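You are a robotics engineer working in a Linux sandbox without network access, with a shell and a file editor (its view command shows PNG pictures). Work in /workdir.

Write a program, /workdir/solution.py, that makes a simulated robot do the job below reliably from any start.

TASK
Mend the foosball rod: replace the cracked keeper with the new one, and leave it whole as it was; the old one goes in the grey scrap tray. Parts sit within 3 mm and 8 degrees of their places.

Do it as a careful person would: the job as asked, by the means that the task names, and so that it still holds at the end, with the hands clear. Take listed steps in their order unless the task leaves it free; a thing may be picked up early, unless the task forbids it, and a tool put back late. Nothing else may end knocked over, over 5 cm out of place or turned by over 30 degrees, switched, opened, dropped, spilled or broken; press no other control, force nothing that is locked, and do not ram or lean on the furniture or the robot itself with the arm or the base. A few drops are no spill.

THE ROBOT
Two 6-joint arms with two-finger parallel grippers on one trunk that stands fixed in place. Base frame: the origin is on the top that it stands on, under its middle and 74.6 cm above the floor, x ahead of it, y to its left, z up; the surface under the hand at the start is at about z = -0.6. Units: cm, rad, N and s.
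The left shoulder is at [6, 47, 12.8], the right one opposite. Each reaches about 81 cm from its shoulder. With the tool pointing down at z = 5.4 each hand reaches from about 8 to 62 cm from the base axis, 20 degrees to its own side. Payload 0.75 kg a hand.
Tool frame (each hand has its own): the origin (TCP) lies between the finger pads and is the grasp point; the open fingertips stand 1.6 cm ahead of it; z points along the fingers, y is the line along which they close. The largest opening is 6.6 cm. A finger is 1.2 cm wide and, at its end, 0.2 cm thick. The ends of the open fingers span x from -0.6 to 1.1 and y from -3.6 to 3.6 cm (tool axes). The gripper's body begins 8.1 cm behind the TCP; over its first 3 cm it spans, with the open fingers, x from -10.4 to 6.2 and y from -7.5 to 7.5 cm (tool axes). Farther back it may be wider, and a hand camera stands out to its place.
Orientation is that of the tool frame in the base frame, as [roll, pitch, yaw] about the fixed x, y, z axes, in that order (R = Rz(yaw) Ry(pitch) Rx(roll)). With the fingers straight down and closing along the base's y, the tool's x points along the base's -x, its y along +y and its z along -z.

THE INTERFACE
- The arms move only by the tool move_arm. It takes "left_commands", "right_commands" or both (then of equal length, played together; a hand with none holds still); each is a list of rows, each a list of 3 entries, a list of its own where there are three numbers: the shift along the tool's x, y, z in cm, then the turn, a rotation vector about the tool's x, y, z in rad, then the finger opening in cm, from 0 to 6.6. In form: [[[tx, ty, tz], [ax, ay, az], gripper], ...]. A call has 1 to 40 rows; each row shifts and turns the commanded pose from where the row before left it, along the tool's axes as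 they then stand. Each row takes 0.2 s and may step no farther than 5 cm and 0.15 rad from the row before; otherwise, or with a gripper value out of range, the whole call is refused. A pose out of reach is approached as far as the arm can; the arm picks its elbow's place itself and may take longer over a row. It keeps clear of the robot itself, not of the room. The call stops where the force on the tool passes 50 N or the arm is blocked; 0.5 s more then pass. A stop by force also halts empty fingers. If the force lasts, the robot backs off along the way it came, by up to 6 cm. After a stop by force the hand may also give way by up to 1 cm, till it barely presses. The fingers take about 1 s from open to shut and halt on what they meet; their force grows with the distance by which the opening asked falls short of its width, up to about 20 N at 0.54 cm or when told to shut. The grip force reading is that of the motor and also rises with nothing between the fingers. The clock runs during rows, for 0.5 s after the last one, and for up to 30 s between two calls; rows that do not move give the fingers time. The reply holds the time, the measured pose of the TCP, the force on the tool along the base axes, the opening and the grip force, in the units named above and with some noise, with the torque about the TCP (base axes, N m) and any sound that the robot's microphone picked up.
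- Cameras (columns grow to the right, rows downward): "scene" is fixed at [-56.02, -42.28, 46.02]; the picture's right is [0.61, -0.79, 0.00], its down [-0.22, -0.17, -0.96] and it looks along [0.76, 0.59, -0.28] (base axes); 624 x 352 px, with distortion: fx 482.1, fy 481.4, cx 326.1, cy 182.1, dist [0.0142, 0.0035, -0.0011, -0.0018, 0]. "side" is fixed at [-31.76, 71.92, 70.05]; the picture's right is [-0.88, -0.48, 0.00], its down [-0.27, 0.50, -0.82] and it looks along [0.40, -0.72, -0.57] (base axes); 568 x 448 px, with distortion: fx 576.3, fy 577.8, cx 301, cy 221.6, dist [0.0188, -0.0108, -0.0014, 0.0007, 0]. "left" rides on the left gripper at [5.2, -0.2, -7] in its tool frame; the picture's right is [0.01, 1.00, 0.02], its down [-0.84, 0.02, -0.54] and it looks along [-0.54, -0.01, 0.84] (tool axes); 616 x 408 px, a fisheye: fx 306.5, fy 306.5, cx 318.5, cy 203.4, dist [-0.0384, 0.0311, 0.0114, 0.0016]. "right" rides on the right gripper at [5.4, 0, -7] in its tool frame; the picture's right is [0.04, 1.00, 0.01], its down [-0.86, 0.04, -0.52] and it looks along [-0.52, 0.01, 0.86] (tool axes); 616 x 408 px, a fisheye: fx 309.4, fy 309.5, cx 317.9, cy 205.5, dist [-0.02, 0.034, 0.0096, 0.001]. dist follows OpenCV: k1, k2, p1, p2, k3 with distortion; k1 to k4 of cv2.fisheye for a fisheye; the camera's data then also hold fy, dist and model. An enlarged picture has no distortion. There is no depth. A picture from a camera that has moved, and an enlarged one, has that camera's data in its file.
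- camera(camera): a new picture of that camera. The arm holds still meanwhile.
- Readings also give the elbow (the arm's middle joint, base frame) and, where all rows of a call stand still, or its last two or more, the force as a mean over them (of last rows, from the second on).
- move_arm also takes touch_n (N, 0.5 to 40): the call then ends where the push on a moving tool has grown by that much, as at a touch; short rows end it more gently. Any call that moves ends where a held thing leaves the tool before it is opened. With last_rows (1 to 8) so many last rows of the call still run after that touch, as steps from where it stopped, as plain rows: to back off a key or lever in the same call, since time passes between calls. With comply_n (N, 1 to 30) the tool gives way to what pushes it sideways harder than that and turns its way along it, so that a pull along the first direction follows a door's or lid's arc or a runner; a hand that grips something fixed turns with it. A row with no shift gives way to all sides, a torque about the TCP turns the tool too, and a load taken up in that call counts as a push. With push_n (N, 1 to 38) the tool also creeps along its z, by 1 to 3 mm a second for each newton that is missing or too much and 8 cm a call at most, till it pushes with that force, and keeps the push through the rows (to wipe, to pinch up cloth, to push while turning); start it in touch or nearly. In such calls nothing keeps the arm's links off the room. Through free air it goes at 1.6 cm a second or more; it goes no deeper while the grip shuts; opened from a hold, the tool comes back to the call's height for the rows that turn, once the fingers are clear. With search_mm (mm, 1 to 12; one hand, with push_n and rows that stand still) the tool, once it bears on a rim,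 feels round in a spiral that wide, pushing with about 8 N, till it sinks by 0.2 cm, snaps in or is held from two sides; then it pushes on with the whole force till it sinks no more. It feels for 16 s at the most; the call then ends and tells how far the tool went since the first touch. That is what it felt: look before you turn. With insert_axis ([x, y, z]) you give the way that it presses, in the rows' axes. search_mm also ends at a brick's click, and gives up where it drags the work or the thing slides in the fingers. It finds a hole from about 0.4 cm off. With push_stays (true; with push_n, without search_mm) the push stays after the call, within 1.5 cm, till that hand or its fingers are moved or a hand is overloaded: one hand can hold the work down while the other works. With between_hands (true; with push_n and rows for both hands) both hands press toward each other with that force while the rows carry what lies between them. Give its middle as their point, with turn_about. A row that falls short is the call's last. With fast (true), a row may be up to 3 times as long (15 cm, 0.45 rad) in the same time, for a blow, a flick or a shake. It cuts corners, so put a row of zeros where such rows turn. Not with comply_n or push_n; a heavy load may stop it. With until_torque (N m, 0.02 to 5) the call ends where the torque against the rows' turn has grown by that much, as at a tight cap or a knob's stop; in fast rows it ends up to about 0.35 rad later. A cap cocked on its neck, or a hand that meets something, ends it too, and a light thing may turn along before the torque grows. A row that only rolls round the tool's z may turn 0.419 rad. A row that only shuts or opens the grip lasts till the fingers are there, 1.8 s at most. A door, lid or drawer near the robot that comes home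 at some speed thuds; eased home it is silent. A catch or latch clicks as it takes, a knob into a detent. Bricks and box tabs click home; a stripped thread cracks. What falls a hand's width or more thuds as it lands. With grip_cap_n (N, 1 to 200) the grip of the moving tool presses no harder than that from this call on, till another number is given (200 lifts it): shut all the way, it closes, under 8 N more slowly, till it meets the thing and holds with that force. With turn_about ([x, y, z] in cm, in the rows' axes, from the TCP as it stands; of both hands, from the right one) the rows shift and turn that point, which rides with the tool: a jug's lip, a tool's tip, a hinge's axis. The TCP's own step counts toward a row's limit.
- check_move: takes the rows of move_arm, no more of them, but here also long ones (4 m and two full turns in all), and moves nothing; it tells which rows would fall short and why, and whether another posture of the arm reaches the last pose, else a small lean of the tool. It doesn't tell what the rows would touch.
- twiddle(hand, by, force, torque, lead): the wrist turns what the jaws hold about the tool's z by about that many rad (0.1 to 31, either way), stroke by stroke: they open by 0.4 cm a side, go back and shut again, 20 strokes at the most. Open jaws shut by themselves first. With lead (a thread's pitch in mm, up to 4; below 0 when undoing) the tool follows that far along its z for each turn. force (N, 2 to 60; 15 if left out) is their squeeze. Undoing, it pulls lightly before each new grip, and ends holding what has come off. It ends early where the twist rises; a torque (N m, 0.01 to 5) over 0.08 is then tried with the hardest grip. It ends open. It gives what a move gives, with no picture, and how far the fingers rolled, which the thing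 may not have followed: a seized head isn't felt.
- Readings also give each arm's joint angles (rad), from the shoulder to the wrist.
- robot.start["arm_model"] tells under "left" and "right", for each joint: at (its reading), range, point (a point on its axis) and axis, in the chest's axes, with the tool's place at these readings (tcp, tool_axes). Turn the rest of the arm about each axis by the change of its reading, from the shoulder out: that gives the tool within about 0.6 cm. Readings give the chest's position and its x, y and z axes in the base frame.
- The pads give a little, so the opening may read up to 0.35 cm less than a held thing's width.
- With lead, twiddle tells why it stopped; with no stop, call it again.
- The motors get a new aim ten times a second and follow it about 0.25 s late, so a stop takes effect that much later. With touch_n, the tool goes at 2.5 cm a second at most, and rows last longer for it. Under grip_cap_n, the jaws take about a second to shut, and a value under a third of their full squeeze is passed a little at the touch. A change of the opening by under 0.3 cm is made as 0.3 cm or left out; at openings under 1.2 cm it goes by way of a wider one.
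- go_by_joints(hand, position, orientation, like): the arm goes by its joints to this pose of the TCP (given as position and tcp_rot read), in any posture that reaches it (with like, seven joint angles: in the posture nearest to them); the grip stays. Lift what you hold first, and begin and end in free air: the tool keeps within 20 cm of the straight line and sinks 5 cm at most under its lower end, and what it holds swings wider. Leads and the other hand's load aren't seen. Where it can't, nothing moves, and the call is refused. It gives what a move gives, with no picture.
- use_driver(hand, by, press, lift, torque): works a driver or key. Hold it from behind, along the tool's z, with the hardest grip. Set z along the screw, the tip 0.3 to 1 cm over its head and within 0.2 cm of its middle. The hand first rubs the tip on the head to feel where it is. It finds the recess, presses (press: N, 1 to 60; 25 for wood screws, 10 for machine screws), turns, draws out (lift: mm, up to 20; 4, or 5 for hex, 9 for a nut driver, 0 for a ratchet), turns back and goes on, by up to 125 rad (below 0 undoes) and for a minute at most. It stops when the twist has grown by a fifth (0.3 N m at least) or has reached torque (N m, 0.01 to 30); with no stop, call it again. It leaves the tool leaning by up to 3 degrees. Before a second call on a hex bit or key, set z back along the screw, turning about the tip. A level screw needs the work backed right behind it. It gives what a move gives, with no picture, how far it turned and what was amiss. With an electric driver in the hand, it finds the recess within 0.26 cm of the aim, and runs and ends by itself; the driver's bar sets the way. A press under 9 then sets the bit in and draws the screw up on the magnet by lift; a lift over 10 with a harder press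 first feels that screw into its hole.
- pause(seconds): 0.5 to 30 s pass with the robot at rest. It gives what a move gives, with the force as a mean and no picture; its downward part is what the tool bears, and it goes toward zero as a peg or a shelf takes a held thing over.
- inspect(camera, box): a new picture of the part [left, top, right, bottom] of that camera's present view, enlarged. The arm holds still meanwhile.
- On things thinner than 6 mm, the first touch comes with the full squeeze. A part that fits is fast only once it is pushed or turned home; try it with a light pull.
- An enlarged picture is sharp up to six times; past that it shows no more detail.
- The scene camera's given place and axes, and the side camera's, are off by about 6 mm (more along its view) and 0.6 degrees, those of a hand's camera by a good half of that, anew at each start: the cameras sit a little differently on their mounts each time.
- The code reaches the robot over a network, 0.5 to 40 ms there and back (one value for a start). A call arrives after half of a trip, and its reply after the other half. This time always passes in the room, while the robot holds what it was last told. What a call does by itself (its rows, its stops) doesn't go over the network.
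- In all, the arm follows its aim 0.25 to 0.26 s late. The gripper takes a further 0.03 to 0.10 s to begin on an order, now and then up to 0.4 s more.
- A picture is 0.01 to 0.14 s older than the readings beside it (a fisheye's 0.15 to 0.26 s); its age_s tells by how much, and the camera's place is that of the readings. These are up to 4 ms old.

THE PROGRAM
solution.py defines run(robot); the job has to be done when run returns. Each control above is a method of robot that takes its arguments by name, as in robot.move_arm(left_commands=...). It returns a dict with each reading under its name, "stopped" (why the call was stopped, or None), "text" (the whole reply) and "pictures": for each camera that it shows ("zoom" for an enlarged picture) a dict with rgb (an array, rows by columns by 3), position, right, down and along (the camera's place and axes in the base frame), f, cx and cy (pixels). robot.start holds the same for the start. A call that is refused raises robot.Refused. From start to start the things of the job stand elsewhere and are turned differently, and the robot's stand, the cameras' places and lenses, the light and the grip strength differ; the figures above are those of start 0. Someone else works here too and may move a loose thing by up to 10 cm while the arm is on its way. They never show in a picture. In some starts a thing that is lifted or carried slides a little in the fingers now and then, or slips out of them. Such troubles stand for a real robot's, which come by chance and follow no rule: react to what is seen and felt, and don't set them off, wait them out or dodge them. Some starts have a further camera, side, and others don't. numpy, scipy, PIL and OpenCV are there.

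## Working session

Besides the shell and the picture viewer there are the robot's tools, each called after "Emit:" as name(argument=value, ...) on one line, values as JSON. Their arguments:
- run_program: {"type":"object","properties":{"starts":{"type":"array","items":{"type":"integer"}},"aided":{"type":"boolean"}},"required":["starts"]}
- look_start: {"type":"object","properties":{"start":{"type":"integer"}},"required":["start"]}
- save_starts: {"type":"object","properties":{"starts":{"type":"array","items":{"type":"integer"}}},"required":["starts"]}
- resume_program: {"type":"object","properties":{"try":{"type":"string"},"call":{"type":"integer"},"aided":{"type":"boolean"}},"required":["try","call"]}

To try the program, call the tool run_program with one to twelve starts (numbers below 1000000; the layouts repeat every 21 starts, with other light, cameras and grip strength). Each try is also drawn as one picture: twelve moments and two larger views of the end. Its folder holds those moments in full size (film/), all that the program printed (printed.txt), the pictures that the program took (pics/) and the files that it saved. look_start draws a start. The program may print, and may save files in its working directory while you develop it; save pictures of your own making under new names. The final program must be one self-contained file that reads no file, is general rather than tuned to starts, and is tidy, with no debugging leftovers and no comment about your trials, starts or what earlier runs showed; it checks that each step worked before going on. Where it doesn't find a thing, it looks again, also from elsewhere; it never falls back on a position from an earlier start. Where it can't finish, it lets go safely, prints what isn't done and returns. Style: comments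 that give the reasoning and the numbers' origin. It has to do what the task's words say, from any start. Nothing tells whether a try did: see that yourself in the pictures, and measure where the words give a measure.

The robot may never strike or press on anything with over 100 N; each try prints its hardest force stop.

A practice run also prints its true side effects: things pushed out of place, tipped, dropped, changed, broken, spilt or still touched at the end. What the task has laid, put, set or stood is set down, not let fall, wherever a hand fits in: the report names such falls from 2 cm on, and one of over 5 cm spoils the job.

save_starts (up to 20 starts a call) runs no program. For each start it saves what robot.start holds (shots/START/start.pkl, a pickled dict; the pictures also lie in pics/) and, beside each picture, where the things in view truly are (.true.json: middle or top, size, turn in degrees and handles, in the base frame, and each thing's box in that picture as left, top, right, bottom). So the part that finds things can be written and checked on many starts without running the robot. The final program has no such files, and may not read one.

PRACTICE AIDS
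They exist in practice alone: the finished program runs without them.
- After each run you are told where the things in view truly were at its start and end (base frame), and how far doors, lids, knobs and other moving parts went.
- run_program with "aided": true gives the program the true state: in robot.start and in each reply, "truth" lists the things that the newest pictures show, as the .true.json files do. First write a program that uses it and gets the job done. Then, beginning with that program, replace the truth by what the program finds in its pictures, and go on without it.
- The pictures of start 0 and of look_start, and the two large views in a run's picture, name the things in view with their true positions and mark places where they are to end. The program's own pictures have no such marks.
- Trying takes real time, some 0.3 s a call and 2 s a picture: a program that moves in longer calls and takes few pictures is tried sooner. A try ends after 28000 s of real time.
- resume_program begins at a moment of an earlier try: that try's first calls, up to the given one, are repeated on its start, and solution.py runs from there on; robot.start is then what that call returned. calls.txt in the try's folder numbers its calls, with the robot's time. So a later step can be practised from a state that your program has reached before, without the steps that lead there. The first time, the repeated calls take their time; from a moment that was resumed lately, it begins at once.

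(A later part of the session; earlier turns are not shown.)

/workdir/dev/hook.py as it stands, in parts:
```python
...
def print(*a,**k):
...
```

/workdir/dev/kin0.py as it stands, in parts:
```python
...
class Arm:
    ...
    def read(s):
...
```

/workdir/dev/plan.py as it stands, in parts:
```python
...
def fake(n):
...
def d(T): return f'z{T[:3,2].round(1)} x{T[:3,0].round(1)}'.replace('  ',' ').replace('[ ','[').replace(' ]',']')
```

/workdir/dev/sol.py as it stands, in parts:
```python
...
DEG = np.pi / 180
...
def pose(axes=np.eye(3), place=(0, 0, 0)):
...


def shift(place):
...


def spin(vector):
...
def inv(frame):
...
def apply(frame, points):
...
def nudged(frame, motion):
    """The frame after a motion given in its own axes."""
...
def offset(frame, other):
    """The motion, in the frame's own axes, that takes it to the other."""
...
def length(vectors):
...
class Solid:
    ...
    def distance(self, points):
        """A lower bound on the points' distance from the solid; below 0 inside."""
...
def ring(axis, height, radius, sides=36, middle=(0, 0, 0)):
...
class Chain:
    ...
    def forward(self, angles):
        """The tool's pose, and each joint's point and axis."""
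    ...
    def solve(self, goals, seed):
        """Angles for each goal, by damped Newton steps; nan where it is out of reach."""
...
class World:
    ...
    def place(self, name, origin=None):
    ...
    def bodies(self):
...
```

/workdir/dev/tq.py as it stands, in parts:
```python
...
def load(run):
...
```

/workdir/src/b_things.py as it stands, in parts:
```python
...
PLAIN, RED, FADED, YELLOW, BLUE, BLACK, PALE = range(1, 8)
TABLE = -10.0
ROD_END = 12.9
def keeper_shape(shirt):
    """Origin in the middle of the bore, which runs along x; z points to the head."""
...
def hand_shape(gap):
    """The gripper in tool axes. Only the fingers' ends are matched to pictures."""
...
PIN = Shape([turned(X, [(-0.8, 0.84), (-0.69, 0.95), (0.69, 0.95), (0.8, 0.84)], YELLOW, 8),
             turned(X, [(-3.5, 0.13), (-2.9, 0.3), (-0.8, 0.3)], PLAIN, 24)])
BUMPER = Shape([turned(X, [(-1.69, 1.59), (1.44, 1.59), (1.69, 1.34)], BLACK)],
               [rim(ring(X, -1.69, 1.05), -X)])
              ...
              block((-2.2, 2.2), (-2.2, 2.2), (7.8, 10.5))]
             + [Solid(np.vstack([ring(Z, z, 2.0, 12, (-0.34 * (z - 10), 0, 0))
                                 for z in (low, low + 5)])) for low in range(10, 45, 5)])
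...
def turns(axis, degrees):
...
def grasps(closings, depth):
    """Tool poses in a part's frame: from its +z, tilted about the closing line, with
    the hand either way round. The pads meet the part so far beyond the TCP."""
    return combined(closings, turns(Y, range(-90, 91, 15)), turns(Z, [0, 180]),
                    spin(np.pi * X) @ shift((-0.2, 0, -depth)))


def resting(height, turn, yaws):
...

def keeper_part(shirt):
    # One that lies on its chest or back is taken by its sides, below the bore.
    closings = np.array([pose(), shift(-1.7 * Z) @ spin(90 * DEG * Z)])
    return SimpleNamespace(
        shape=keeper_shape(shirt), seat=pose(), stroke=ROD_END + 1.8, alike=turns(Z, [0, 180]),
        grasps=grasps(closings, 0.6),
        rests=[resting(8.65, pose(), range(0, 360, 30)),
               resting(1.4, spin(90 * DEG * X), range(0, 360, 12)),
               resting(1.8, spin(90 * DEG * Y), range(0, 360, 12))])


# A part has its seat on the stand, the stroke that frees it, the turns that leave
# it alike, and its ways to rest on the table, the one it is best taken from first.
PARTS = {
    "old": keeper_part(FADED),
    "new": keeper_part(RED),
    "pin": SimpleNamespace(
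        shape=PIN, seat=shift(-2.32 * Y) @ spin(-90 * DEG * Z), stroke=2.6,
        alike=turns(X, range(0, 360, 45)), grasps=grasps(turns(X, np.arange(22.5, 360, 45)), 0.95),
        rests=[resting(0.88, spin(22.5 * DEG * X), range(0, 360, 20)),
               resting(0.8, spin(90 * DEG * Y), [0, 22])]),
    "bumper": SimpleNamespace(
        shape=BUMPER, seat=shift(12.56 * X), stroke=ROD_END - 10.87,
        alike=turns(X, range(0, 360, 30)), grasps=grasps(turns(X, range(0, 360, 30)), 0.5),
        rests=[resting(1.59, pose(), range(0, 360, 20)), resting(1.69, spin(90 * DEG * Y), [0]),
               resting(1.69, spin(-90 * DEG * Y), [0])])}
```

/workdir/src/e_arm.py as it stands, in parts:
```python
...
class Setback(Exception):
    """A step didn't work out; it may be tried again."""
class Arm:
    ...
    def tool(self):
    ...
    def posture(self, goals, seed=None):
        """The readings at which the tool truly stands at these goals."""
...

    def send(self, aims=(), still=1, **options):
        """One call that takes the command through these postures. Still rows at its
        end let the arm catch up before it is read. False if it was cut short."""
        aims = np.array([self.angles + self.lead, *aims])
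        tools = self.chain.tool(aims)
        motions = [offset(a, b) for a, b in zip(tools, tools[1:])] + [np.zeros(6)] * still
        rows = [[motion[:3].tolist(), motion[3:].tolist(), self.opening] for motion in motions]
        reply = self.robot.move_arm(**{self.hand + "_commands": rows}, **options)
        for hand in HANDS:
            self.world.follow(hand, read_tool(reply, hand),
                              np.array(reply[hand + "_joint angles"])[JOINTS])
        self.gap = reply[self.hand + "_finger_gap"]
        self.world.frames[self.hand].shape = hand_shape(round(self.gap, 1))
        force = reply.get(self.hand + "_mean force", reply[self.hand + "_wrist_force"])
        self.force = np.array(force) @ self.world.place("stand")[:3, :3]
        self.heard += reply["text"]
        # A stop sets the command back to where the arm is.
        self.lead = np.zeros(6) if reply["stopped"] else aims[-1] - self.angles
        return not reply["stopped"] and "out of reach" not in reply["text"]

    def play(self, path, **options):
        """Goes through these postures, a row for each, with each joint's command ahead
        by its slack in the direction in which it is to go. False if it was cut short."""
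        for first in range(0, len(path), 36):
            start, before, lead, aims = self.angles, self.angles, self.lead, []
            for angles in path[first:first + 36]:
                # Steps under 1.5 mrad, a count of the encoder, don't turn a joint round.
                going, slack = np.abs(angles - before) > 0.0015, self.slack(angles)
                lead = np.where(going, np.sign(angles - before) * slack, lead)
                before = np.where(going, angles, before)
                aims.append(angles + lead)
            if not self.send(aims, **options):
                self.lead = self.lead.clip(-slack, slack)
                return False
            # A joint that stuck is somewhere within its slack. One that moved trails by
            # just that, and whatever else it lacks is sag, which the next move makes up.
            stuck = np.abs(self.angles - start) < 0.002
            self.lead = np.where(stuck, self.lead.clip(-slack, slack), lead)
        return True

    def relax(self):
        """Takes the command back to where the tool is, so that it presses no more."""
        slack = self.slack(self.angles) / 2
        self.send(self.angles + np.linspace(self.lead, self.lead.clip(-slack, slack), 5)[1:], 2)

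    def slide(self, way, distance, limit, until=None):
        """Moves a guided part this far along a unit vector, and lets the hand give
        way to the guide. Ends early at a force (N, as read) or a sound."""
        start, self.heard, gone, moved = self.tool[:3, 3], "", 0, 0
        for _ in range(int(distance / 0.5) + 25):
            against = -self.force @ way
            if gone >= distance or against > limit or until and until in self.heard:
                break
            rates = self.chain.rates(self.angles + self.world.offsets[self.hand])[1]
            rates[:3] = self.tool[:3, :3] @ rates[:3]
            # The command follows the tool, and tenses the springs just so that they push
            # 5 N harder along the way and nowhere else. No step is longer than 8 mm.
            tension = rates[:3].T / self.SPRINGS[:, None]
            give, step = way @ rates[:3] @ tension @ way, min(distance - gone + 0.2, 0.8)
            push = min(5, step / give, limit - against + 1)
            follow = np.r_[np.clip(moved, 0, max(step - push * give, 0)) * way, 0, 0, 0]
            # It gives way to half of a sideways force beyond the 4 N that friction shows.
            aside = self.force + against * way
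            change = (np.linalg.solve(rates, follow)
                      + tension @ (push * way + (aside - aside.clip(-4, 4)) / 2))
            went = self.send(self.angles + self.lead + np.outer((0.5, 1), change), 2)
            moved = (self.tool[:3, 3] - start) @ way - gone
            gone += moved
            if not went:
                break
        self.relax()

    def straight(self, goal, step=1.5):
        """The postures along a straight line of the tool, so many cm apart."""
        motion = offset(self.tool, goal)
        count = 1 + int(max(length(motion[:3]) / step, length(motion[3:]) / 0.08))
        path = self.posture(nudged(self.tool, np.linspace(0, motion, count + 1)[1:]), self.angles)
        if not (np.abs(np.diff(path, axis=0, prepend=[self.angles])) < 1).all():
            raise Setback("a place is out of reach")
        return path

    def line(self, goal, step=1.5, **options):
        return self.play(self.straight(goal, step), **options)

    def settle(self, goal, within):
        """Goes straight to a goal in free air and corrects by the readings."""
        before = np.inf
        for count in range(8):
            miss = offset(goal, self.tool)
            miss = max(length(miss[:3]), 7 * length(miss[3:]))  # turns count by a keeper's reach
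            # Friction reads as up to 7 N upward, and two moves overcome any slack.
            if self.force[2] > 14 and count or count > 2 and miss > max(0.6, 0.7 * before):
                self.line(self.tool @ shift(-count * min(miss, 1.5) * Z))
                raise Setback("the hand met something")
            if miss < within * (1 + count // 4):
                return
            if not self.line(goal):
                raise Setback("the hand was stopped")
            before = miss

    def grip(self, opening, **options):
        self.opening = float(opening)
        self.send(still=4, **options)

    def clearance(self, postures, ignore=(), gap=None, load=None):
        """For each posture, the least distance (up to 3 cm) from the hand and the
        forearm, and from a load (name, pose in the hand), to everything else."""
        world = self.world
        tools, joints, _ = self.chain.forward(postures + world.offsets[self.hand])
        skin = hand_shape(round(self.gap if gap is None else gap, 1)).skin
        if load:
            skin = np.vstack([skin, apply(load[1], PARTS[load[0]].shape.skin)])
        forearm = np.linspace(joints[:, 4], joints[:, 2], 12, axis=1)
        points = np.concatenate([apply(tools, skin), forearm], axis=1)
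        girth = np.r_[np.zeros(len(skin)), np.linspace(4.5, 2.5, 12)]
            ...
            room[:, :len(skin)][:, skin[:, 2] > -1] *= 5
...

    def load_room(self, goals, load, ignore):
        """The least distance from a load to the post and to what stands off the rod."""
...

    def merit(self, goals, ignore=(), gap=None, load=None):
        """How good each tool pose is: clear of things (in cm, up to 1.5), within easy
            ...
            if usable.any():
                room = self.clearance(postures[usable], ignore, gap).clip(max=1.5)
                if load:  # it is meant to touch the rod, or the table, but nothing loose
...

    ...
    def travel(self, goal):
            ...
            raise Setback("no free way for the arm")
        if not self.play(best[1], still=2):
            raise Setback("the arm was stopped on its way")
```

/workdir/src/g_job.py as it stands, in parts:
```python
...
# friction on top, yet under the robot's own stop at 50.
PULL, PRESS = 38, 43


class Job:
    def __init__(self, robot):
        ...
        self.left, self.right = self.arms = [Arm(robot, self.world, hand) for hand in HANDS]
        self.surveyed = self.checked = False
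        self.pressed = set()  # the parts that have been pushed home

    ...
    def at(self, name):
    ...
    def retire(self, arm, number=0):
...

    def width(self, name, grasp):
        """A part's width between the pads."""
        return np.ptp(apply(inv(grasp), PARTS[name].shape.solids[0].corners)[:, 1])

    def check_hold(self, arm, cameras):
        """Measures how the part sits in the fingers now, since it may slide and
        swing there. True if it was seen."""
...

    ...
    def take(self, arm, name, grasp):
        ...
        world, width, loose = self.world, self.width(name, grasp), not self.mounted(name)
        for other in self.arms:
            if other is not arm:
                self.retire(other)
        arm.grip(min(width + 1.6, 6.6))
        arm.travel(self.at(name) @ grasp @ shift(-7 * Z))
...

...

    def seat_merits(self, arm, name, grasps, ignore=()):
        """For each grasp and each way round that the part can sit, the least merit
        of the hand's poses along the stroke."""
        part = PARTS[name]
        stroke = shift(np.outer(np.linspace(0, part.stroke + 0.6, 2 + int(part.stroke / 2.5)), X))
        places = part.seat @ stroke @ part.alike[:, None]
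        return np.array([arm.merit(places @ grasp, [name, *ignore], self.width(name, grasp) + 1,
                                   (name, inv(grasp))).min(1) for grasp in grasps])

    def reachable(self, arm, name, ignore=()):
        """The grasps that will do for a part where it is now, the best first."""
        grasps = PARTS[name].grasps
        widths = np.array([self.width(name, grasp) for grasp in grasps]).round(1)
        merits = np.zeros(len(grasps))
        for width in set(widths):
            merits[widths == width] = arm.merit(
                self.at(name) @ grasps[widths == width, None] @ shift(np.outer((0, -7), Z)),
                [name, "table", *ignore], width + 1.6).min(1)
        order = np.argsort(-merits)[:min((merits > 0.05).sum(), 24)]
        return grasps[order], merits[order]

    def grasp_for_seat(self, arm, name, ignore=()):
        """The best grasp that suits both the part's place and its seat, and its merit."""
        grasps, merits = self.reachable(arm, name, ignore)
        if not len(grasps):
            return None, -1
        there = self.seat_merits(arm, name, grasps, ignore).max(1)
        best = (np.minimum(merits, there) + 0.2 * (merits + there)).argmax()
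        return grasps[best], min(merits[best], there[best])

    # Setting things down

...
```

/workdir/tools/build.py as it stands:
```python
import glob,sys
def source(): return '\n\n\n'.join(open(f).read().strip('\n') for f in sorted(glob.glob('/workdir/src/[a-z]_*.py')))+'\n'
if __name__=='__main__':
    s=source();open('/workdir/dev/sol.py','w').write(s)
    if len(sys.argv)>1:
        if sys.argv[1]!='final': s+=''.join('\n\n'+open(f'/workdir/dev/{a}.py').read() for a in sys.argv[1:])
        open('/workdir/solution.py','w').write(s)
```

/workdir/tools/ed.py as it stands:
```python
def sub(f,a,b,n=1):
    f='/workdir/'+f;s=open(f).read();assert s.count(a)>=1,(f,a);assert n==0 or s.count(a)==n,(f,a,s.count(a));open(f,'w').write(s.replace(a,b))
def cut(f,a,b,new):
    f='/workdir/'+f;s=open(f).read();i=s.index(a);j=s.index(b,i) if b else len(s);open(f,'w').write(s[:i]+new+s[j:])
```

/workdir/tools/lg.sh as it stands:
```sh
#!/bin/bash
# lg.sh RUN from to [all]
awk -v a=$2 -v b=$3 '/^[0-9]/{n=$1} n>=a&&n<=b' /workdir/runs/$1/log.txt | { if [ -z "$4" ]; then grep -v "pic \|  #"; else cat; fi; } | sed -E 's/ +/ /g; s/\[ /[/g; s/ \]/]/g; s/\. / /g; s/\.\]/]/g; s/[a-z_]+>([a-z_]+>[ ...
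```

View /workdir/start0/pics/000_side.png

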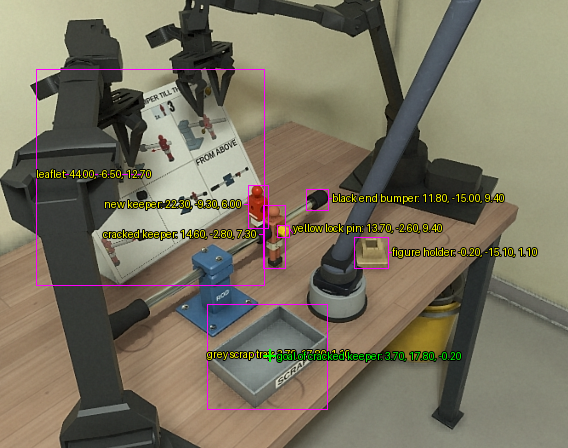

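```bash
cd /workdir && ls runs/013_start15 && tools/lg.sh 013_start15 0 400 | grep -v "=>" | awk '{print}' | head -230 | cut -c1-110
```

```text
calls.txt
film
film.png
log.txt
pics
printed.txt
replies.pkl
solution.py
tiles.pkl
1 t7 l retire>travel 32 p [22.11 31.99 14.55] F [5 -5 3] g 6.6 0.0
3 t13 r retire>travel 27 p [16.01 -25.92 14.48] F [3 5 3] g 6.6 0.1
37 t24 r take>grip 4 p [24.81 -1.59 14.82] F [-5 3 4] g 4.79 0.0
38 t27 r take>travel 10 p [14.34 -0.06 7.17] F [-0 0 3] g 4.79 0.1
44 t29 r take>settle 4 p [13.38 0.02 4.04] F [1 -1 4] g 4.79 0.0
46 t30 r take>settle 4 p [12.47 -0.05 0.59] F [1 1 4] g 4.79 0.0
48 t32 r take>grip 4 p [12.44 -0 0.55] F [2 1 9] g 3.03 30.0
50 t34 r take_off>slide 4 p [12.43 -0.01 0.53] F [-5 1 7] g 3.03 29.7
51 t35 r take_off>slide 4 p [12.44 -0.01 0.53] F [-11 1 7] g 3.03 29.6
52 t36 r take_off>slide 4 p [12.44 -0.01 0.53] F [-18 2 5] g 3.03 29.9
53 t38 r take_off>slide 4 p [12.44 -0.02 0.53] F [-20 -0 0] g 3.03 30.1
54 t39 r take_off>slide 4 p [13.04 0.01 0.46] F [-10 -0 10] g 3.03 29.9 heard: pop
55 t40 r take_off>slide 4 p [13.88 0.02 0.42] F [-10 -1 9] g 3.03 29.4
56 t42 r take_off>slide 4 p [15.21 0.35 -0.22] F [-4 1 0] g 3.03 29.7
57 t43 r slide>relax 6 p [15.24 0.34 -0.22] F [2 -1 0] g 3.03 29.7
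61 t45 r take_off>lift 5 p [15.23 0.46 2.47] F [-1 -0 -6] g 3.03 30.0
63 t48 r carry>travel 11 p [25.61 -6.58 -4.68] F [-6 1 -1] g 3.03 30.1
67 t50 r steer>settle 3 p [25.75 -6.56 -7.34] F [-0 1 5] g 3.03 30.0
68 t50 r steer>settle 2 p [25.91 -6.58 -7.55] F [-1 1 4] g 3.03 29.6
69 t52 r touch_down>slide 4 p [26.2 -6.58 -7.94] F [-0 -1 3] g 3.03 29.8
70 t53 r touch_down>slide 4 p [26.16 -6.55 -8.02] F [9 -0 28] g 2.99 29.7
71 t55 r touch_down>slide>relax 6 p [26.16 -6.52 -8.01] F [1 -3 5] g 2.99 30.4
72 t56 r let_go>grip 4 p [26.25 -6.46 -8.11] F [1 -1 3] g 4.49 0.1
73 t59 r park>let_go 10 p [27.91 -5.99 -1.65] F [-1 -1 -6] g 4.49 0.1
79 t62 r retire>travel 12 p [24.42 -0.88 14.88] F [4 -2 -4] g 4.49 0.0
80 t64 l take>grip 4 p [-34.51 1.23 14.55] F [5 4 3] g 3.4 0.1
81 t71 l take>travel 32 p [2.83 -6.42 5.53] F [-17 1 -3] g 3.4 0.1
87 t73 l take>settle 4 p [1.47 -4.47 3.56] F [9 -1 -0] g 3.4 0.1
89 t74 l take>settle 4 p [0.33 -2.51 0.78] F [18 0 -0] g 3.4 0.1
91 t76 l take>grip 4 p [0.3 -2.52 0.84] F [18 0 -0] g 1.67 29.9
93 t78 l take_off>slide 4 p [0.31 -2.51 0.84] F [-7 6 -1] g 1.67 30.0
94 t79 l take_off>slide 4 p [0.38 -2.5 0.8] F [0 9 0] g 1.67 29.4
95 t80 l take_off>slide 4 p [0.4 -2.51 0.8] F [6 13 0] g 1.67 30.1
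96 t82 l take_off>slide 4 p [0.44 -2.73 0.85] F [5 16 -0] g 1.63 30.3
97 t83 l take_off>slide 4 p [1.13 -6.56 0.58] F [9 3 -0] g 1.67 30.0 heard: pop
98 t85 l slide>relax 6 p [1.16 -6.6 0.52] F [13 -0 0] g 1.67 29.9
102 t87 l take_off>lift 5 p [1.1 -6.54 3.69] F [-1 0 -6] g 1.67 30.3
109 t95 l shift_aside>take>retire>travel 34 p [-33.71 1.97 14.81] F [4 5 4] g 1.67 29.7
110 t96 r shift_aside>take>grip 4 p [24.46 -0.86 14.94] F [4 -2 -5] g 5.17 0.1
111 t104 r shift_aside>take>travel 38 p [11.25 7.6 5.59] F [6 -3 -1] g 5.17 0.0
112 t107 r shift_aside>take>travel 10 p [10.3 8.41 4.5] F [7 -4 -2] g 5.17 0.1
117 t109 r shift_aside>take>settle 4 p [10.56 8.25 0.95] F [5 -1 0] g 5.17 0.0
119 t110 r shift_aside>take>settle 4 p [10.3 8.27 -2.4] F [-1 1 2] g 5.17 0.1
121 t112 r shift_aside>take>grip 4 p [10.29 8.24 -2.48] F [2 -1 3] g 3.54 30.1
123 t114 r shift_aside>lift 5 p [10.36 8.2 0.29] F [-0 1 -5] g 3.54 29.6
125 t122 r shift_aside>park>carry>travel 38 p [17.91 9.96 3.96] F [-7 4 -0] g 3.54 30.3
126 t129 r shift_aside>park>carry>travel 31 p [23 9.99 0.63] F [-0 0 3] g 3.54 30.5
130 t130 r shift_aside>park>steer>settle 3 p [22.94 9.87 -1.96] F [-1 1 2] g 3.54 30.4
131 t132 r shift_aside>park>touch_down>slide 4 p [23.12 9.69 -2.42] F [-0 0 3] g 3.54 29.7
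132 t133 r shift_aside>park>touch_down>slide 4 p [23.09 9.68 -2.43] F [3 -2 20] g 3.54 30.0
133 t135 r shift_aside>park>touch_down>slide>relax 6 p [23.09 9.68 -2.43] F [2 -1 7] g 3.54 29.7
134 t136 r shift_aside>park>let_go>grip 4 p [23.09 9.68 -2.43] F [1 -1 1] g 5.03 0.0
135 t139 r shift_aside>park>let_go 10 p [23.05 9.67 4.4] F [-1 -0 -5] g 5.03 0.0
139 t140 r take>grip 4 p [23.05 9.67 4.42] F [-0 1 -5] g 4.42 0.0
140 t147 r take>travel 28 p [1.73 0.07 7.13] F [-1 0 3] g 4.42 0.0
146 t148 r take>settle 4 p [1.07 -0.04 3.98] F [0 1 3] g 4.42 0.1
148 t150 r take>settle 4 p [-0.09 0.01 0.54] F [-1 0 4] g 4.42 0.0
150 t152 r take>grip 4 p [-0.08 0.03 0.54] F [-1 0 4] g 2.75 30.6
152 t153 r take_off>slide 4 p [-0.09 0.03 0.54] F [-3 0 10] g 2.75 29.7
153 t154 r take_off>slide 4 p [-0.02 0.04 0.56] F [-7 0 6] g 2.75 29.7
154 t156 r take_off>slide 4 p [0.37 0.04 0.57] F [-4 -2 5] g 2.75 30.5
155 t157 r take_off>slide 4 p [0.94 0.02 0.6] F [-11 -1 8] g 2.75 29.7
156 t158 r take_off>slide 4 p [1.62 0.04 0.58] F [-11 -2 7] g 2.75 30.4
157 t160 r take_off>slide 4 p [2.52 0.05 0.62] F [-7 -4 6] g 2.75 30.2
158 t161 r take_off>slide 4 p [3.02 0.03 0.63] F [-13 -3 6] g 2.75 30.3
159 t162 r take_off>slide 4 p [3.75 0.08 0.61] F [-12 -3 7] g 2.75 30.6
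160 t164 r take_off>slide 4 p [4.37 0.05 0.61] F [-12 -5 6] g 2.75 30.0
161 t165 r take_off>slide 4 p [5.23 0.07 0.61] F [-12 -5 8] g 2.75 29.6
162 t166 r take_off>slide 4 p [5.93 0.05 0.64] F [-11 -5 5] g 2.75 30.0
163 t168 r take_off>slide 4 p [6.54 0.03 0.61] F [-14 -4 6] g 2.75 30.0
164 t169 r take_off>slide 4 p [7.31 0.05 0.61] F [-13 -6 6] g 2.75 29.6
165 t170 r take_off>slide 4 p [7.96 0.04 0.63] F [-14 -5 6] g 2.75 29.9
166 t172 r take_off>slide 4 p [8.82 0.03 0.61] F [-13 -6 7] g 2.75 29.5
167 t173 r take_off>slide 4 p [9.44 0.05 0.62] F [-13 -6 7] g 2.75 29.9
168 t174 r take_off>slide 4 p [10.2 0.06 0.62] F [-13 -6 9] g 2.75 30.5
169 t176 r take_off>slide 4 p [10.99 0.06 0.64] F [-10 -5 7] g 2.75 29.9
170 t177 r take_off>slide 4 p [11.64 0.05 0.67] F [-11 -6 7] g 2.75 30.2
171 t178 r take_off>slide 4 p [12.35 0.04 0.66] F [-12 -6 7] g 2.75 29.8
172 t180 r take_off>slide 4 p [13.06 0.05 0.65] F [-11 -6 6] g 2.75 30.5
173 t181 r take_off>slide 4 p [13.71 0.04 0.67] F [-11 -6 8] g 2.75 30.3
174 t182 r take_off>slide 4 p [15.24 0.75 0.14] F [-4 1 0] g 2.75 30.5
175 t184 r slide>relax 6 p [15.29 0.74 0.13] F [0 -0 -0] g 2.75 29.5
179 t186 r take_off>lift 5 p [15.27 0.69 3.16] F [-1 0 -6] g 2.75 29.8
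184 t194 r carry>travel 37 p [-21.28 -15.66 3.28] F [1 0 2] g 2.75 29.7
192 t196 r scrap_old>settle 2 p [-21.24 -15.98 3.88] F [-19 -1 -1] g 2.75 30.3
193 t197 r scrap_old>settle 4 p [-21.36 -16 -0.41] F [-2 -0 2] g 2.75 30.0
194 t201 r scrap_old 14 p [-16.11 -14.8 -6.2] F [-2 -0 4] g 2.79 30.1
195 t202 r touch_down>slide 4 p [-16.09 -14.76 -6.39] F [-2 -0 9] g 2.75 29.6
196 t203 r touch_down>slide 4 p [-16.1 -14.76 -6.39] F [7 -0 12] g 2.75 30.0
197 t205 r slide>relax 6 p [-16.09 -14.78 -6.39] F [3 -0 3] g 2.75 30.4
198 t207 r let_go>grip 4 p [-16.01 -14.81 -6.4] F [1 -0 1] g 4.28 0.0
199 t209 r scrap_old>let_go 10 p [-11.31 -13.87 -1.22] F [-10 -1 -3] g 4.28 0.0
206 t211 r take>grip 4 p [-11.31 -13.85 -1.22] F [-10 -1 -3] g 4.28 0.0
207 t219 r take>travel 38 p [24.49 9.98 7.43] F [0 0 3] g 4.28 0.0
208 t221 r take>travel 5 p [24.97 9.64 5.98] F [-0 1 3] g 4.28 0.1
213 t223 r take>settle 4 p [23.85 9.66 2.8] F [-0 1 4] g 4.28 0.0
215 t224 r take>settle 4 p [23.22 9.64 -0.85] F [1 0 4] g 4.28 0.1
216 t225 r take>settle 2 p [23.04 9.57 -0.84] F [4 -3 0] g 4.28 0.0
217 t226 r take>settle 2 p [23.04 9.78 -0.7] F [-1 1 -3] g 4.28 0.0
219 t228 r take>grip 4 p [23.01 9.83 -0.65] F [-1 0 -1] g 2.75 29.5
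221 t230 r fetch>lift 5 p [23.11 9.85 2.2] F [-0 2 -6] g 2.75 29.9
223 t232 r carry>travel 10 p [15.25 0.14 3.65] F [6 -2 -2] g 2.75 29.8
227 t234 r steer>settle 4 p [15.08 -0.03 0.85] F [-0 -1 3] g 2.75 30.0
228 t235 r steer>settle 2 p [15.1 -0.04 0.66] F [-0 -1 3] g 2.75 30.1
232 t236 r put_on>thread 3 p [14.66 -0.04 0.5] F [6 -1 -2] g 2.75 30.0
233 t237 r put_on>thread 3 p [14.53 0.02 0.56] F [18 -4 2] g 2.75 30.5
234 t239 r thread>slide 4 p [14.44 0.04 0.64] F [17 -2 2] g 2.75 30.0
235 t240 r thread>slide 4 p [14.44 0.04 0.64] F [21 -3 3] g 2.75 30.4
236 t242 r slide>relax 6 p [14.43 0.02 0.65] F [11 -1 5] g 2.75 30.4
238 t243 r thread>slide 4 p [14.42 0.02 0.65] F [8 -2 1] g 2.75 30.9
239 t245 r thread>slide 4 p [14.43 -0 0.64] F [5 -2 7] g 2.75 29.7
240 t246 r thread>slide 4 p [14.63 0.19 0.55] F [-2 -0 1] g 2.75 29.9
241 t247 r thread>slide 4 p [15.21 0.2 0.18] F [-3 1 0] g 2.75 29.7
242 t249 r slide>relax 6 p [15.06 0.13 0.2] F [1 -1 -1] g 2.75 30.3
243 t250 r steer>settle 2 p [14.68 0.05 0.57] F [-7 3 -2] g 2.75 30.3
244 t251 r steer>settle 2 p [15.01 -0.15 0.63] F [-8 2 -2] g 2.75 30.1
245 t252 r steer>settle 2 p [15.21 -0.04 0.63] F [6 -3 -3] g 2.75 30.4
246 t253 r steer>settle 2 p [15.09 0.11 0.62] F [1 -1 2] g 2.75 29.4
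250 t254 r put_on>thread 3 p [14.6 -0.16 0.64] F [6 -2 -2] g 2.75 30.1
251 t255 r put_on>thread 3 p [14.19 0 0.67] F [7 -2 -1] g 2.75 29.7
252 t257 r thread>slide 4 p [13.98 0.01 0.78] F [6 -2 -2] g 2.75 30.1
253 t258 r thread>slide 4 p [13.71 -0 0.79] F [9 -1 -5] g 2.75 30.0
254 t259 r thread>slide 4 p [13.36 -0.06 0.77] F [10 -2 -7] g 2.75 29.8
255 t261 r slide>relax 6 p [13.36 -0.06 0.77] F [2 -1 -9] g 2.75 29.9
257 t262 r press>slide 4 p [13.33 -0.05 0.77] F [8 -1 -5] g 2.75 30.5
258 t264 r press>slide 4 p [13.1 -0.08 0.76] F [8 -1 -5] g 2.75 30.3
259 t265 r press>slide 4 p [12.62 -0.09 0.75] F [9 -2 -6] g 2.75 30.0
260 t266 r press>slide 4 p [12.01 -0.09 0.75] F [11 -1 -9] g 2.75 30.4
261 t268 r press>slide 4 p [11.27 -0.1 0.73] F [8 1 -8] g 2.75 30.0
262 t269 r press>slide 4 p [10.57 -0.09 0.74] F [12 1 -7] g 2.75 29.8
263 t270 r press>slide 4 p [9.88 -0.07 0.7] F [12 2 -8] g 2.75 30.2
264 t272 r press>slide 4 p [9.25 -0.09 0.72] F [12 2 -5] g 2.75 29.8
265 t273 r press>slide 4 p [8.46 -0.1 0.72] F [11 4 -9] g 2.75 30.5
266 t274 r press>slide 4 p [7.87 -0.12 0.71] F [12 4 -6] g 2.75 29.4
267 t276 r press>slide 4 p [7.24 -0.11 0.73] F [12 6 -7] g 2.75 30.1
268 t277 r press>slide 4 p [6.43 -0.11 0.72] F [13 5 -7] g 2.75 30.3
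269 t278 r press>slide 4 p [5.81 -0.11 0.72] F [13 5 -7] g 2.75 30.6
270 t280 r press>slide 4 p [5.15 -0.11 0.72] F [13 6 -4] g 2.75 30.4
271 t281 r press>slide 4 p [4.44 -0.11 0.72] F [14 5 -9] g 2.75 30.1
272 t282 r press>slide 4 p [3.74 -0.12 0.71] F [13 6 -6] g 2.75 30.3
273 t284 r press>slide 4 p [2.96 -0.1 0.71] F [14 6 -5] g 2.75 29.6
274 t285 r press>slide 4 p [2.13 -0.1 0.71] F [13 5 -9] g 2.75 29.9
275 t286 r press>slide 4 p [1.62 -0.12 0.72] F [16 5 -4] g 2.75 30.6
276 t288 r press>slide 4 p [0.93 -0.12 0.7] F [14 5 -8] g 2.75 29.9
277 t289 r press>slide 4 p [0.19 -0.11 0.69] F [14 5 -5] g 2.75 29.8
278 t290 r press>slide 4 p [-0.02 -0.1 0.73] F [32 3 -2] g 2.75 30.0
279 t292 r slide>relax 6 p [-0.02 -0.11 0.74] F [10 -2 -2] g 2.75 30.3
281 t294 r let_go>grip 4 p [-0.14 -0.09 0.84] F [5 -1 0] g 4.28 0.0
282 t296 r put_on>let_go 10 p [2.36 -0.22 7.31] F [-1 -0 -5] g 4.28 0.0
!! 288 Setback: there is no place to put the lock pin down.
289 t299 l recover>relax 6 p [-33.71 1.93 14.79] F [4 4 3] g 1.63 29.9
290 t300 r recover>relax 6 p [2.35 -0.21 7.32] F [2 -0 -4] g 4.28 0.1
291 t304 r retire>travel 15 p [24.68 -0.84 14.84] F [-6 2 3] g 4.28 0.1
293 t312 l carry>travel 35 p [0.38 -5.97 3.02] F [3 -0 3] g 1.63 30.2
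297 t313 l steer>settle 3 p [0.33 -5.55 0.78] F [3 0 3] g 1.63 29.8
301 t315 l put_on>thread 3 p [0.26 -5.17 0.66] F [15 -1 -0] g 1.63 29.7
302 t316 l put_on>thread 3 p [0.27 -4.75 0.63] F [9 -1 -2] g 1.63 30.3
303 t317 l thread>slide 4 p [0.29 -4.07 0.82] F [12 -1 -1] g 1.63 30.0
304 t318 l thread>slide 4 p [0.38 -4 0.81] F [8 -2 -1] g 1.63 29.5
305 t320 l thread>slide 4 p [0.39 -3.99 0.81] F [12 -4 -1] g 1.63 29.6
306 t321 l thread>slide 4 p [0.39 -3.97 0.83] F [6 -4 -3] g 1.63 30.5
307 t322 l thread>slide 4 p [0.38 -3.97 0.83] F [-4 -5 -4] g 1.63 30.1
308 t324 l thread>slide 4 p [0.38 -3.96 0.83] F [-6 -7 -4] g 1.63 30.2
309 t325 l thread>slide 4 p [0.38 -3.97 0.83] F [8 -9 -1] g 1.63 30.1
310 t326 l thread>slide 4 p [0.39 -3.88 0.84] F [0 -9 -2] g 1.63 30.4
311 t328 l slide>relax 6 p [0.42 -3.89 0.85] F [4 -2 -2] g 1.63 30.1
313 t330 l press>slide 4 p [0.41 -3.87 0.81] F [1 -6 -2] g 1.63 30.0
314 t331 l press>slide 4 p [0.32 -3.33 0.87] F [-4 -5 -9] g 1.63 30.2
315 t332 l press>slide 4 p [0.33 -3.22 0.86] F [1 -9 -3] g 1.63 30.1
316 t334 l press>slide 4 p [0.33 -3.1 0.83] F [-2 -13 -3] g 1.63 29.5
317 t335 l press>slide 4 p [0.34 -2.81 0.87] F [10 -15 3] g 1.63 30.5
318 t336 l press>slide 4 p [0.3 -2.58 0.85] F [-6 -18 -5] g 1.63 29.5 heard: snap
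319 t338 l slide>relax 6 p [0.42 -2.57 0.87] F [10 -2 4] g 1.63 30.4
321 t340 l let_go>grip 4 p [0.41 -2.54 0.87] F [4 -0 -0] g 3.54 0.0
322 t342 l put_on>let_go 10 p [2.64 -5.77 6.76] F [-18 1 -4] g 3.54 0.1
328 t350 l take>retire>travel 32 p [-33.65 1.91 14.91] F [5 4 4] g 3.54 0.1
329 t351 r take>grip 4 p [24.76 -0.93 14.79] F [-5 2 2] g 4.76 0.0
330 t354 r take>travel 12 p [27.84 -5.7 -0.9] F [-5 2 1] g 4.76 0.0
334 t356 r take>settle 4 p [26.96 -5.9 -4.32] F [1 1 4] g 4.76 0.1
336 t357 r take>settle 4 p [26.15 -6.22 -7.79] F [-0 0 5] g 4.76 0.0
338 t359 r take>grip 4 p [26.11 -6.27 -7.85] F [-0 0 3] g 3.06 30.4
340 t361 r fetch>lift 5 p [26.34 -6.29 -5.19] F [-0 1 -6] g 3.06 30.1
342 t364 r carry>travel 11 p [15.2 -0.17 3.35] F [6 -2 -3] g 3.06 29.8
346 t365 r steer>settle 3 p [14.75 0 0.75] F [-0 1 4] g 3.06 29.9
347 t366 r steer>settle 2 p [15.08 0 0.39] F [-7 2 0] g 3.06 29.2
348 t367 r steer>settle 2 p [15.06 0.01 0.44] F [-7 3 -1] g 3.06 29.5
352 t369 r put_on>thread 3 p [14.55 -0.05 0.45] F [6 -1 -2] g 3.06 29.9
353 t370 r put_on>thread 3 p [14.18 -0.04 0.44] F [10 -2 0] g 3.06 30.1
354 t371 r thread>slide 4 p [13.82 -0.03 0.56] F [8 -2 -1] g 3.06 30.0
355 t372 r thread>slide 4 p [13.35 -0.04 0.57] F [9 -1 -6] g 3.06 30.0
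356 t374 r thread>slide 4 p [13.1 -0.07 0.58] F [10 -1 -6] g 3.06 29.8
357 t376 r slide>relax 6 p [13.11 -0.07 0.58] F [5 -1 -5] g 3.06 30.1
359 t377 r press>slide 4 p [13.1 -0.07 0.58] F [8 -1 -5] g 3.06 29.8
360 t378 r press>slide 4 p [12.88 -0.06 0.57] F [10 -2 -8] g 3.06 30.3
361 t380 r press>slide 4 p [12.55 -0.05 0.61] F [14 -1 -5] g 3.06 29.8
362 t381 r press>slide 4 p [12.44 -0.04 0.56] F [27 -2 -5] g 3.06 30.1 heard: snap
363 t383 r slide>relax 6 p [12.44 -0.05 0.56] F [5 -1 -4] g 3.06 29.9
365 t384 r let_go>grip 4 p [12.24 -0.07 0.74] F [5 -2 -2] g 4.56 0.1
366 t387 r put_on>let_go 10 p [14.04 -0.07 7.44] F [-1 -0 -4] g 4.56 0.0
370 t390 r retire>travel 10 p [24.76 -0.84 14.88] F [-1 0 -4] g 4.56 0.1
!! 386 []
cpu 26.166411141
```

```bash
cd /workdir && cp -r src old/src_013 && cat > /tmp/e1.py <<'EOF'
import sys;sys.path.insert(0,'/workdir/tools')
from ed import *
f='src/e_arm.py'
sub(f,'def send(self, aims=(), still=1, **options):','def send(self, aims=(), still=3):')
sub(f,'''end let the arm catch up before it is read. False if it was cut short."""''','''end let the arm come to rest for the reading, and for the next picture, which is
        a quarter of a second old. False if it was cut short."""''')
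sub(f,'rows}, **options)','rows})')
cut(f,'    def play(self','    def relax(', '''    def play(self, path):
        """Goes through these postures, a row for each, with each joint's command ahead
        by its slack in the direction in which it is to go. False if it was cut short."""
        for part in np.array_split(path, 1 + len(path) // 36):
            start, before, lead, wanted, aims = self.angles, self.angles, self.lead, self.lead, []
            for angles in part:
                # Steps under 1.5 mrad, a count of the encoder, don't turn a joint round.
                going, slack = np.abs(angles - before) > 0.0015, self.slack(angles)
                wanted = np.where(going, np.sign(angles - before) * slack, wanted)
                before = np.where(going, angles, before)
                lead = wanted.clip(lead - slack, lead + slack)  # all at once, it would jerk
                aims.append(angles + lead)
            if not self.send(aims + [part[-1] + wanted]):
                self.lead = self.lead.clip(-slack, slack)
                return False
            # A joint that stuck is somewhere within its slack. One that moved trails by
            # just that, and whatever else it lacks is sag, which the next move makes up.
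            stuck = np.abs(self.angles - start) < 0.002
            self.lead = np.where(stuck, self.lead.clip(-slack, slack), wanted)
        return True

''')
sub(f,'5)[1:], 2)','5)[1:])')
cut(f,'    def slide(self','    def settle(', '''    def slide(self, way, distance, limit, until=None):
        """Moves a guided part this far along a unit vector, and lets the hand give
        way to the guide. Ends early at a force (N, as read) or a sound."""
        start, self.heard, gone, moved = self.tool[:3, 3], "", 0, 0
        for count in range(int(2 * distance) + 25):
            spare, rest = limit + self.force @ way, distance - gone
            if rest <= 0 or spare < 0 or until and until in self.heard:
                break
            rates = self.chain.rates(self.angles + self.world.offsets[self.hand])[1]
            along = np.r_[way @ self.tool[:3, :3], 0, 0, 0]
            # Each joint's turn for a cm of the way, and its lead for a newton along it.
            course, tension = np.linalg.solve(rates, along), along @ rates / self.SPRINGS
            free = np.sign(course) * self.slack(self.angles)
            # Each step starts from where the guide has put the tool, and keeps of the
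            # springs' tension only the push along the way.
            push = tension * max((self.lead - free) @ (self.SPRINGS * course), 0)
            # A step adds 5 N at most unless the last one went through; they shorten
            # toward the end, where something is to be met.
            step = min(max(moved, 0) + min(5, spare + 1) / (course @ (self.SPRINGS * course)),
                       np.clip(rest / 4, 0.3, 1.5), rest + 0.1)
            leads = [push + free + course * step / 2, push + free + course * step]
            if count and moved < 0.05:  # a rock through the slack lets stuck joints yield
                leads = [push, push - free, push - free, push] + leads
            if not self.send(self.angles + np.array(leads)):
                break
            moved = (self.tool[:3, 3] - start) @ way - gone
            gone += moved
        self.relax()

    def line(self, goal, step=1.5):
        """Takes the tool straight to a goal, so many cm a row. False if it was cut short."""
        motion = offset(self.tool, goal)
        count = 2 + int(max(length(motion[:3]) / step, length(motion[3:]) / 0.08))
        path = self.posture(nudged(self.tool, np.linspace(0, motion, count + 1)[1:]), self.angles)
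        if not (np.abs(np.diff(path, axis=0, prepend=[self.angles])) < 1).all():
            raise Setback("a place is out of reach")
        return self.play(path)

''')
sub(f,'def grip(self, opening, **options):','def grip(self, opening):')
sub(f,'self.send(still=4, **options)','self.send(still=5)')
sub(f,'self.play(best[1], still=2)','self.play(best[1])')
EOF
python3 /tmp/e1.py; grep -n "straight\|still=" src/*.py; ls shots | tr '\n' ' '
```

```text
src/c_world.py:65:        elbow and from a straight wrist, where the tool can't be steered well."""
src/e_arm.py:44:    def send(self, aims=(), still=3):
src/e_arm.py:121:        """Takes the tool straight to a goal, so many cm a row. False if it was cut short."""
src/e_arm.py:130:        """Goes straight to a goal in free air and corrects by the readings."""
src/e_arm.py:147:        self.send(still=5)
src/e_arm.py:201:        """Postures along straight lines between these, a row apart, easing in and out."""
src/e_arm.py:218:            # First straight, then over ever higher lifts, then with detours as well.
src/g_job.py:404:                arm.line(shift(-depth * way) @ aim @ self.world.place(arm.hand, name), still=2)
0 1 10 11 12 13 14 15 16 17 18 19 2 21 22 23 24 25 26 27 28 29 3 30 31 32 33 4 42 46 5 51 52 54 6 63 67 7 8 9 
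```

```bash
cd /workdir && cat > /tmp/e2.py <<'EOF'
import sys;sys.path.insert(0,'/workdir/tools')
from ed import *
f='src/b_things.py'
sub(f,'ring(Z, z, 2.0, 12,','ring(Z, z, 1.7, 12,')
sub(f,'range(-90, 91, 15)','range(-90, 91, 10)')
cut(f,'def keeper_part(',None,'''def keeper_part(shirt):
    # One that lies on its chest or back is taken by its sides, below the bore, and
    # one that stands in a tight place by its head.
    closings = np.array([pose(), shift(-1.7 * Z) @ spin(90 * DEG * Z),
                         *shift(3.34 * Z) @ turns(Z, range(0, 180, 30))])
    return SimpleNamespace(
        shape=keeper_shape(shirt), seat=pose(), stroke=ROD_END + 1.8, run_up=1.2,
        alike=turns(Z, [0, 180]), grasps=grasps(closings[:1], 0.6), holds=grasps(closings, 0.6),
        rests=[resting(8.65, pose(), range(0, 360, 30)),
               resting(1.4, spin(90 * DEG * X), range(0, 360, 12)),
               resting(1.8, spin(90 * DEG * Y), range(0, 360, 12))])


PIN_GRASPS = grasps(shift(0.2 * X) @ turns(X, np.arange(22.5, 360, 45)), 0.95)
BUMPER_GRASPS = grasps(turns(X, range(0, 360, 30)), 0.5)
# A part has its seat on the stand, the stroke that frees it, the run-up in which it is
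# lined up, the turns that leave it alike, grasps that bear a push and holds that will
# do to carry it, and its ways to rest on the table, the one it is best taken from first.
PARTS = {
    "old": keeper_part(FADED),
    "new": keeper_part(RED),
    "pin": SimpleNamespace(
        shape=PIN, seat=shift(-2.32 * Y) @ spin(-90 * DEG * Z), stroke=2.6, run_up=0.6,
        alike=turns(X, range(0, 360, 45)), grasps=PIN_GRASPS, holds=PIN_GRASPS,
        rests=[resting(0.88, spin(22.5 * DEG * X), range(0, 360, 20)),
               resting(0.8, spin(90 * DEG * Y), [0, 22])]),
    "bumper": SimpleNamespace(
        shape=BUMPER, seat=shift(12.56 * X), stroke=ROD_END - 10.87, run_up=1.2,
        alike=turns(X, range(0, 360, 30)), grasps=BUMPER_GRASPS, holds=BUMPER_GRASPS,
        rests=[resting(1.59, pose(), range(0, 360, 20)), resting(1.69, spin(90 * DEG * Y), [0]),
               resting(1.69, spin(-90 * DEG * Y), [0])])}
''')
f='src/e_arm.py'
cut(f,'    def clearance(','    def load_room(','''    def clearance(self, postures, ignore=(), gap=None, load=None, fine=False):
        """For each posture, the least distance (up to 3 cm) from the hand and the
        forearm, and from a load (name, pose in the hand), to everything else. In fine
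        moves the fingers' ends are placed three times better than the rest."""
        world = self.world
        tools, joints, _ = self.chain.forward(postures + world.offsets[self.hand])
        skin = hand_shape(round(self.gap if gap is None else gap, 1)).skin
        if load:
            skin = np.vstack([skin, apply(load[1], PARTS[load[0]].shape.skin)])
        forearm = np.linspace(joints[:, 4], joints[:, 2], 12, axis=1)
        points = np.concatenate([apply(tools, skin), forearm], axis=1)
        girth = np.r_[np.zeros(len(skin)), np.linspace(4.5, 2.5, 12)]
        worth = np.r_[np.where(fine & (skin[:, 2] > -2), 3, 1), np.ones(12)]
        room = apply(inv(world.place("stand")), points)[..., 2] - TABLE
        for name in set(world.bodies()) - {self.hand, self.hand + " forearm", self.held, *ignore}:
            shape, local = world.frames[name].shape, apply(inv(world.place(name)), points)
            beyond = np.maximum(local - shape.corners.max(0), shape.corners.min(0) - local)
            near = length(beyond.clip(0)) < 3 + girth
            grace = 0.4 if name == "post" else 0  # the robot itself keeps the arm off that
            if near.any():
                room[near] = np.min([room[near]] + [solid.distance(local[near]) + grace
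                                                    for solid in shape.solids], 0)
        return (worth * (room - girth)).min(1).clip(max=3)

''')
sub(f,'self.clearance(postures[usable], ignore, gap).clip','self.clearance(postures[usable], ignore, gap, fine=True).clip')
f='src/g_job.py'
sub(f,'self.surveyed = self.checked = False','self.surveyed = False')
cut(f,'    def width(','    def check_hold(','''    def width(self, name, grasp):
        """A part's width between the pads."""
        solid = min(PARTS[name].shape.solids, key=lambda solid: solid.distance(apply(grasp, PADS)))
        return np.ptp(apply(inv(grasp), solid.corners)[:, 1])

''')
sub(f,'PULL, PRESS = 38, 43\n','PULL, PRESS = 38, 43\nPADS = (0.2, 0, 0.6)  # the point between the pads\' middles, in tool axes\n')
sub(f,'''        for other in self.arms:
            if other is not arm:
                self.retire(other)
''','')
cut(f,'    def seat_merits(','    # Setting things down','''    def seat_merits(self, arm, name, grasps, ignore=()):
        """For each grasp and each way round that the part can sit, the least merit
        of the hand's poses along the stroke."""
        part = PARTS[name]
        stroke = np.linspace(0, part.stroke + part.run_up, 2 + int(part.stroke / 2.5))
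        places = part.seat @ shift(np.outer(stroke, X)) @ part.alike[:, None]
        return np.array([arm.merit(places @ grasp, [name, *ignore], self.width(name, grasp) + 1,
                                   (name, inv(grasp))).min(1) for grasp in grasps])

    def reachable(self, arm, name, grasps, ignore=()):
        """Those grasps that will do for a part where it is now, the best first."""
        widths = np.array([self.width(name, grasp) for grasp in grasps]).round(1)
        merits = np.zeros(len(grasps))
        for width in set(widths):
            merits[widths == width] = arm.merit(
                self.at(name) @ grasps[widths == width, None] @ shift(np.outer((0, -7), Z)),
                [name, *ignore], width + 1.6).min(1)
        merits[length(apply(grasps, PADS)[:, 0]) > 3] /= 3  # a round head gives a poor hold
        order = np.argsort(-merits)[:min((merits > 0.02).sum(), 30)]
        return grasps[order], merits[order]

    def grasp_for_seat(self, arm, name, ignore=()):
        """The best grasp that suits both the part's place and its seat, and its merit."""
        grasps, merits = self.reachable(arm, name, PARTS[name].grasps, ignore)
        if not len(grasps):
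            return None, -1
        there = self.seat_merits(arm, name, grasps, ignore).max(1)
        best = (np.minimum(merits, there) * (1 + 0.2 * np.maximum(merits, there))).argmax()
        return grasps[best], min(merits[best], there[best])

''')
EOF
python3 /tmp/e2.py && python3 tools/build.py && cat > dev/y1.py <<'EOF'
from plan import *
import time
for n in range(20):
    job=fake(n)
    if not job: continue
    t=time.time();o=[]
    for arm,name in ((job.right,'bumper'),(job.left,'pin'),(job.right,'old')):
        g,m=job.grasp_for_seat(arm,name);g2,m2=job.grasp_for_seat(arm,name,['new'])
        o.append(f'{name[0]} {m:.2f}/{m2:.2f} '+(d(job.at(name)@g2) if name=='pin' and g2 is not None else ''))
    G,M=job.reachable(job.right,'new',PARTS['new'].holds)
    print(n,job.at('new')[:2,3].round(1),*o,'hold',(round(M[0],2),round(apply(G[0],PADS)[0,2],1)) if len(G) else None,f'{time.time()-t:.0f}s')
EOF
cd dev && OMP_NUM_THREADS=1 python3 y1.py
```

```text
0 [4.6 9. ] b 1.36/1.36  p 0.75/0.75 z[0.4 0.3 -0.9] x[0.1 -0.9 -0.3] o -1.00/-1.00  hold (np.float64(1.31), np.float64(-1.7)) 1s
2 [19.9 -5.5] b 1.33/1.34  p 1.21/1.21 z[0.3 0.5 -0.8] x[0.2 -0.9 -0.5] o -1.00/-1.00  hold (np.float64(1.37), np.float64(0.0)) 1s
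3 [13.4  5.1] b 1.27/1.35  p 1.22/1.22 z[0.3 0.5 -0.8] x[0.2 -0.9 -0.5] o -1.00/-1.00  hold (np.float64(0.92), np.float64(-1.7)) 1s
4 [6.2 3.5] b 1.34/1.34  p 1.20/1.20 z[0.3 0.5 -0.8] x[0.2 -0.9 -0.5] o -1.00/-1.00  hold (np.float64(0.44), np.float64(3.3)) 1s
5 [12.1  9.8] b 1.36/1.36  p 0.56/0.56 z[0.4 0.3 -0.9] x[0.1 -0.9 -0.3] o -1.00/-1.00  hold (np.float64(1.35), np.float64(0.0)) 1s
6 [8.7 8.6] b 1.35/1.35  p 1.20/1.20 z[0.3 0.5 -0.8] x[0.2 -0.9 -0.5] o -1.00/-1.00  hold (np.float64(1.31), np.float64(0.0)) 1s
7 [20.7 -9.1] b 1.34/1.34  p 0.75/0.75 z[0.4 0.3 -0.9] x[0.1 -0.9 -0.3] o -1.00/-1.00  hold (np.float64(1.37), np.float64(-1.7)) 1s
8 [20.9 -6.3] b 1.35/1.35  p 0.46/0.46 z[0.4 0.2 -0.9] x[-0.1 1.  0.2] o -1.00/-1.00  hold (np.float64(1.38), np.float64(0.0)) 1s
9 [-0.4 -9. ] b 1.35/1.35  p 0.47/1.20 z[0.3 0.5 -0.8] x[0.2 -0.9 -0.5] o -1.00/-1.00  hold (np.float64(1.28), np.float64(0.0)) 1s
10 [18.9  1.1] b 0.01/1.37  p 0.26/0.26 z[0.4 0.2 -0.9] x[0.1 -1. -0.2] o -1.00/-1.00  hold (np.float64(1.4), np.float64(-1.7)) 1s
12 [17.2  6.9] b 1.35/1.36  p 0.26/0.26 z[0.4 0.2 -0.9] x[0.1 -1. -0.2] o -1.00/-1.00  hold (np.float64(1.38), np.float64(0.0)) 1s
13 [1.3 9.5] b 1.35/1.35  p 0.50/0.50 z[0.4 0.3 -0.9] x[0.1 -0.9 -0.3] o -1.00/-1.00  hold (np.float64(1.29), np.float64(-1.7)) 1s
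14 [11.7  5.8] b 1.28/1.35  p 1.20/1.20 z[0.3 0.5 -0.8] x[0.2 -0.9 -0.5] o -1.00/-1.00  hold (np.float64(1.04), np.float64(0.0)) 1s
15 [10.1  8.3] b 1.35/1.35  p 1.20/1.20 z[0.3 0.5 -0.8] x[0.2 -0.9 -0.5] o -1.00/-1.00  hold (np.float64(1.31), np.float64(0.0)) 1s
16 [19.6 -5.9] b 1.36/1.36  p 0.52/0.52 z[0.9 0.3 -0.4] x[-0.3 0.9 0.1] o -1.00/-1.00  hold (np.float64(1.39), np.float64(-1.7)) 1s
17 [-2.6  9.2] b 1.35/1.35  p 0.51/0.51 z[0.4 0.3 -0.9] x[-0.1 0.9 0.3] o -1.00/-1.00  hold (np.float64(1.28), np.float64(0.0)) 1s
18 [0.4 7.1] b 1.34/1.34  p 1.20/1.20 z[0.3 0.5 -0.8] x[0.2 -0.9 -0.5] o -1.00/-1.00  hold (np.float64(1.26), np.float64(0.0)) 1s
19 [15.3 -5.1] b 1.28/1.37  p 0.74/0.74 z[0.4 0.3 -0.9] x[0.1 -0.9 -0.3] o -1.00/-1.00  hold (np.float64(1.37), np.float64(-1.7)) 1s
```

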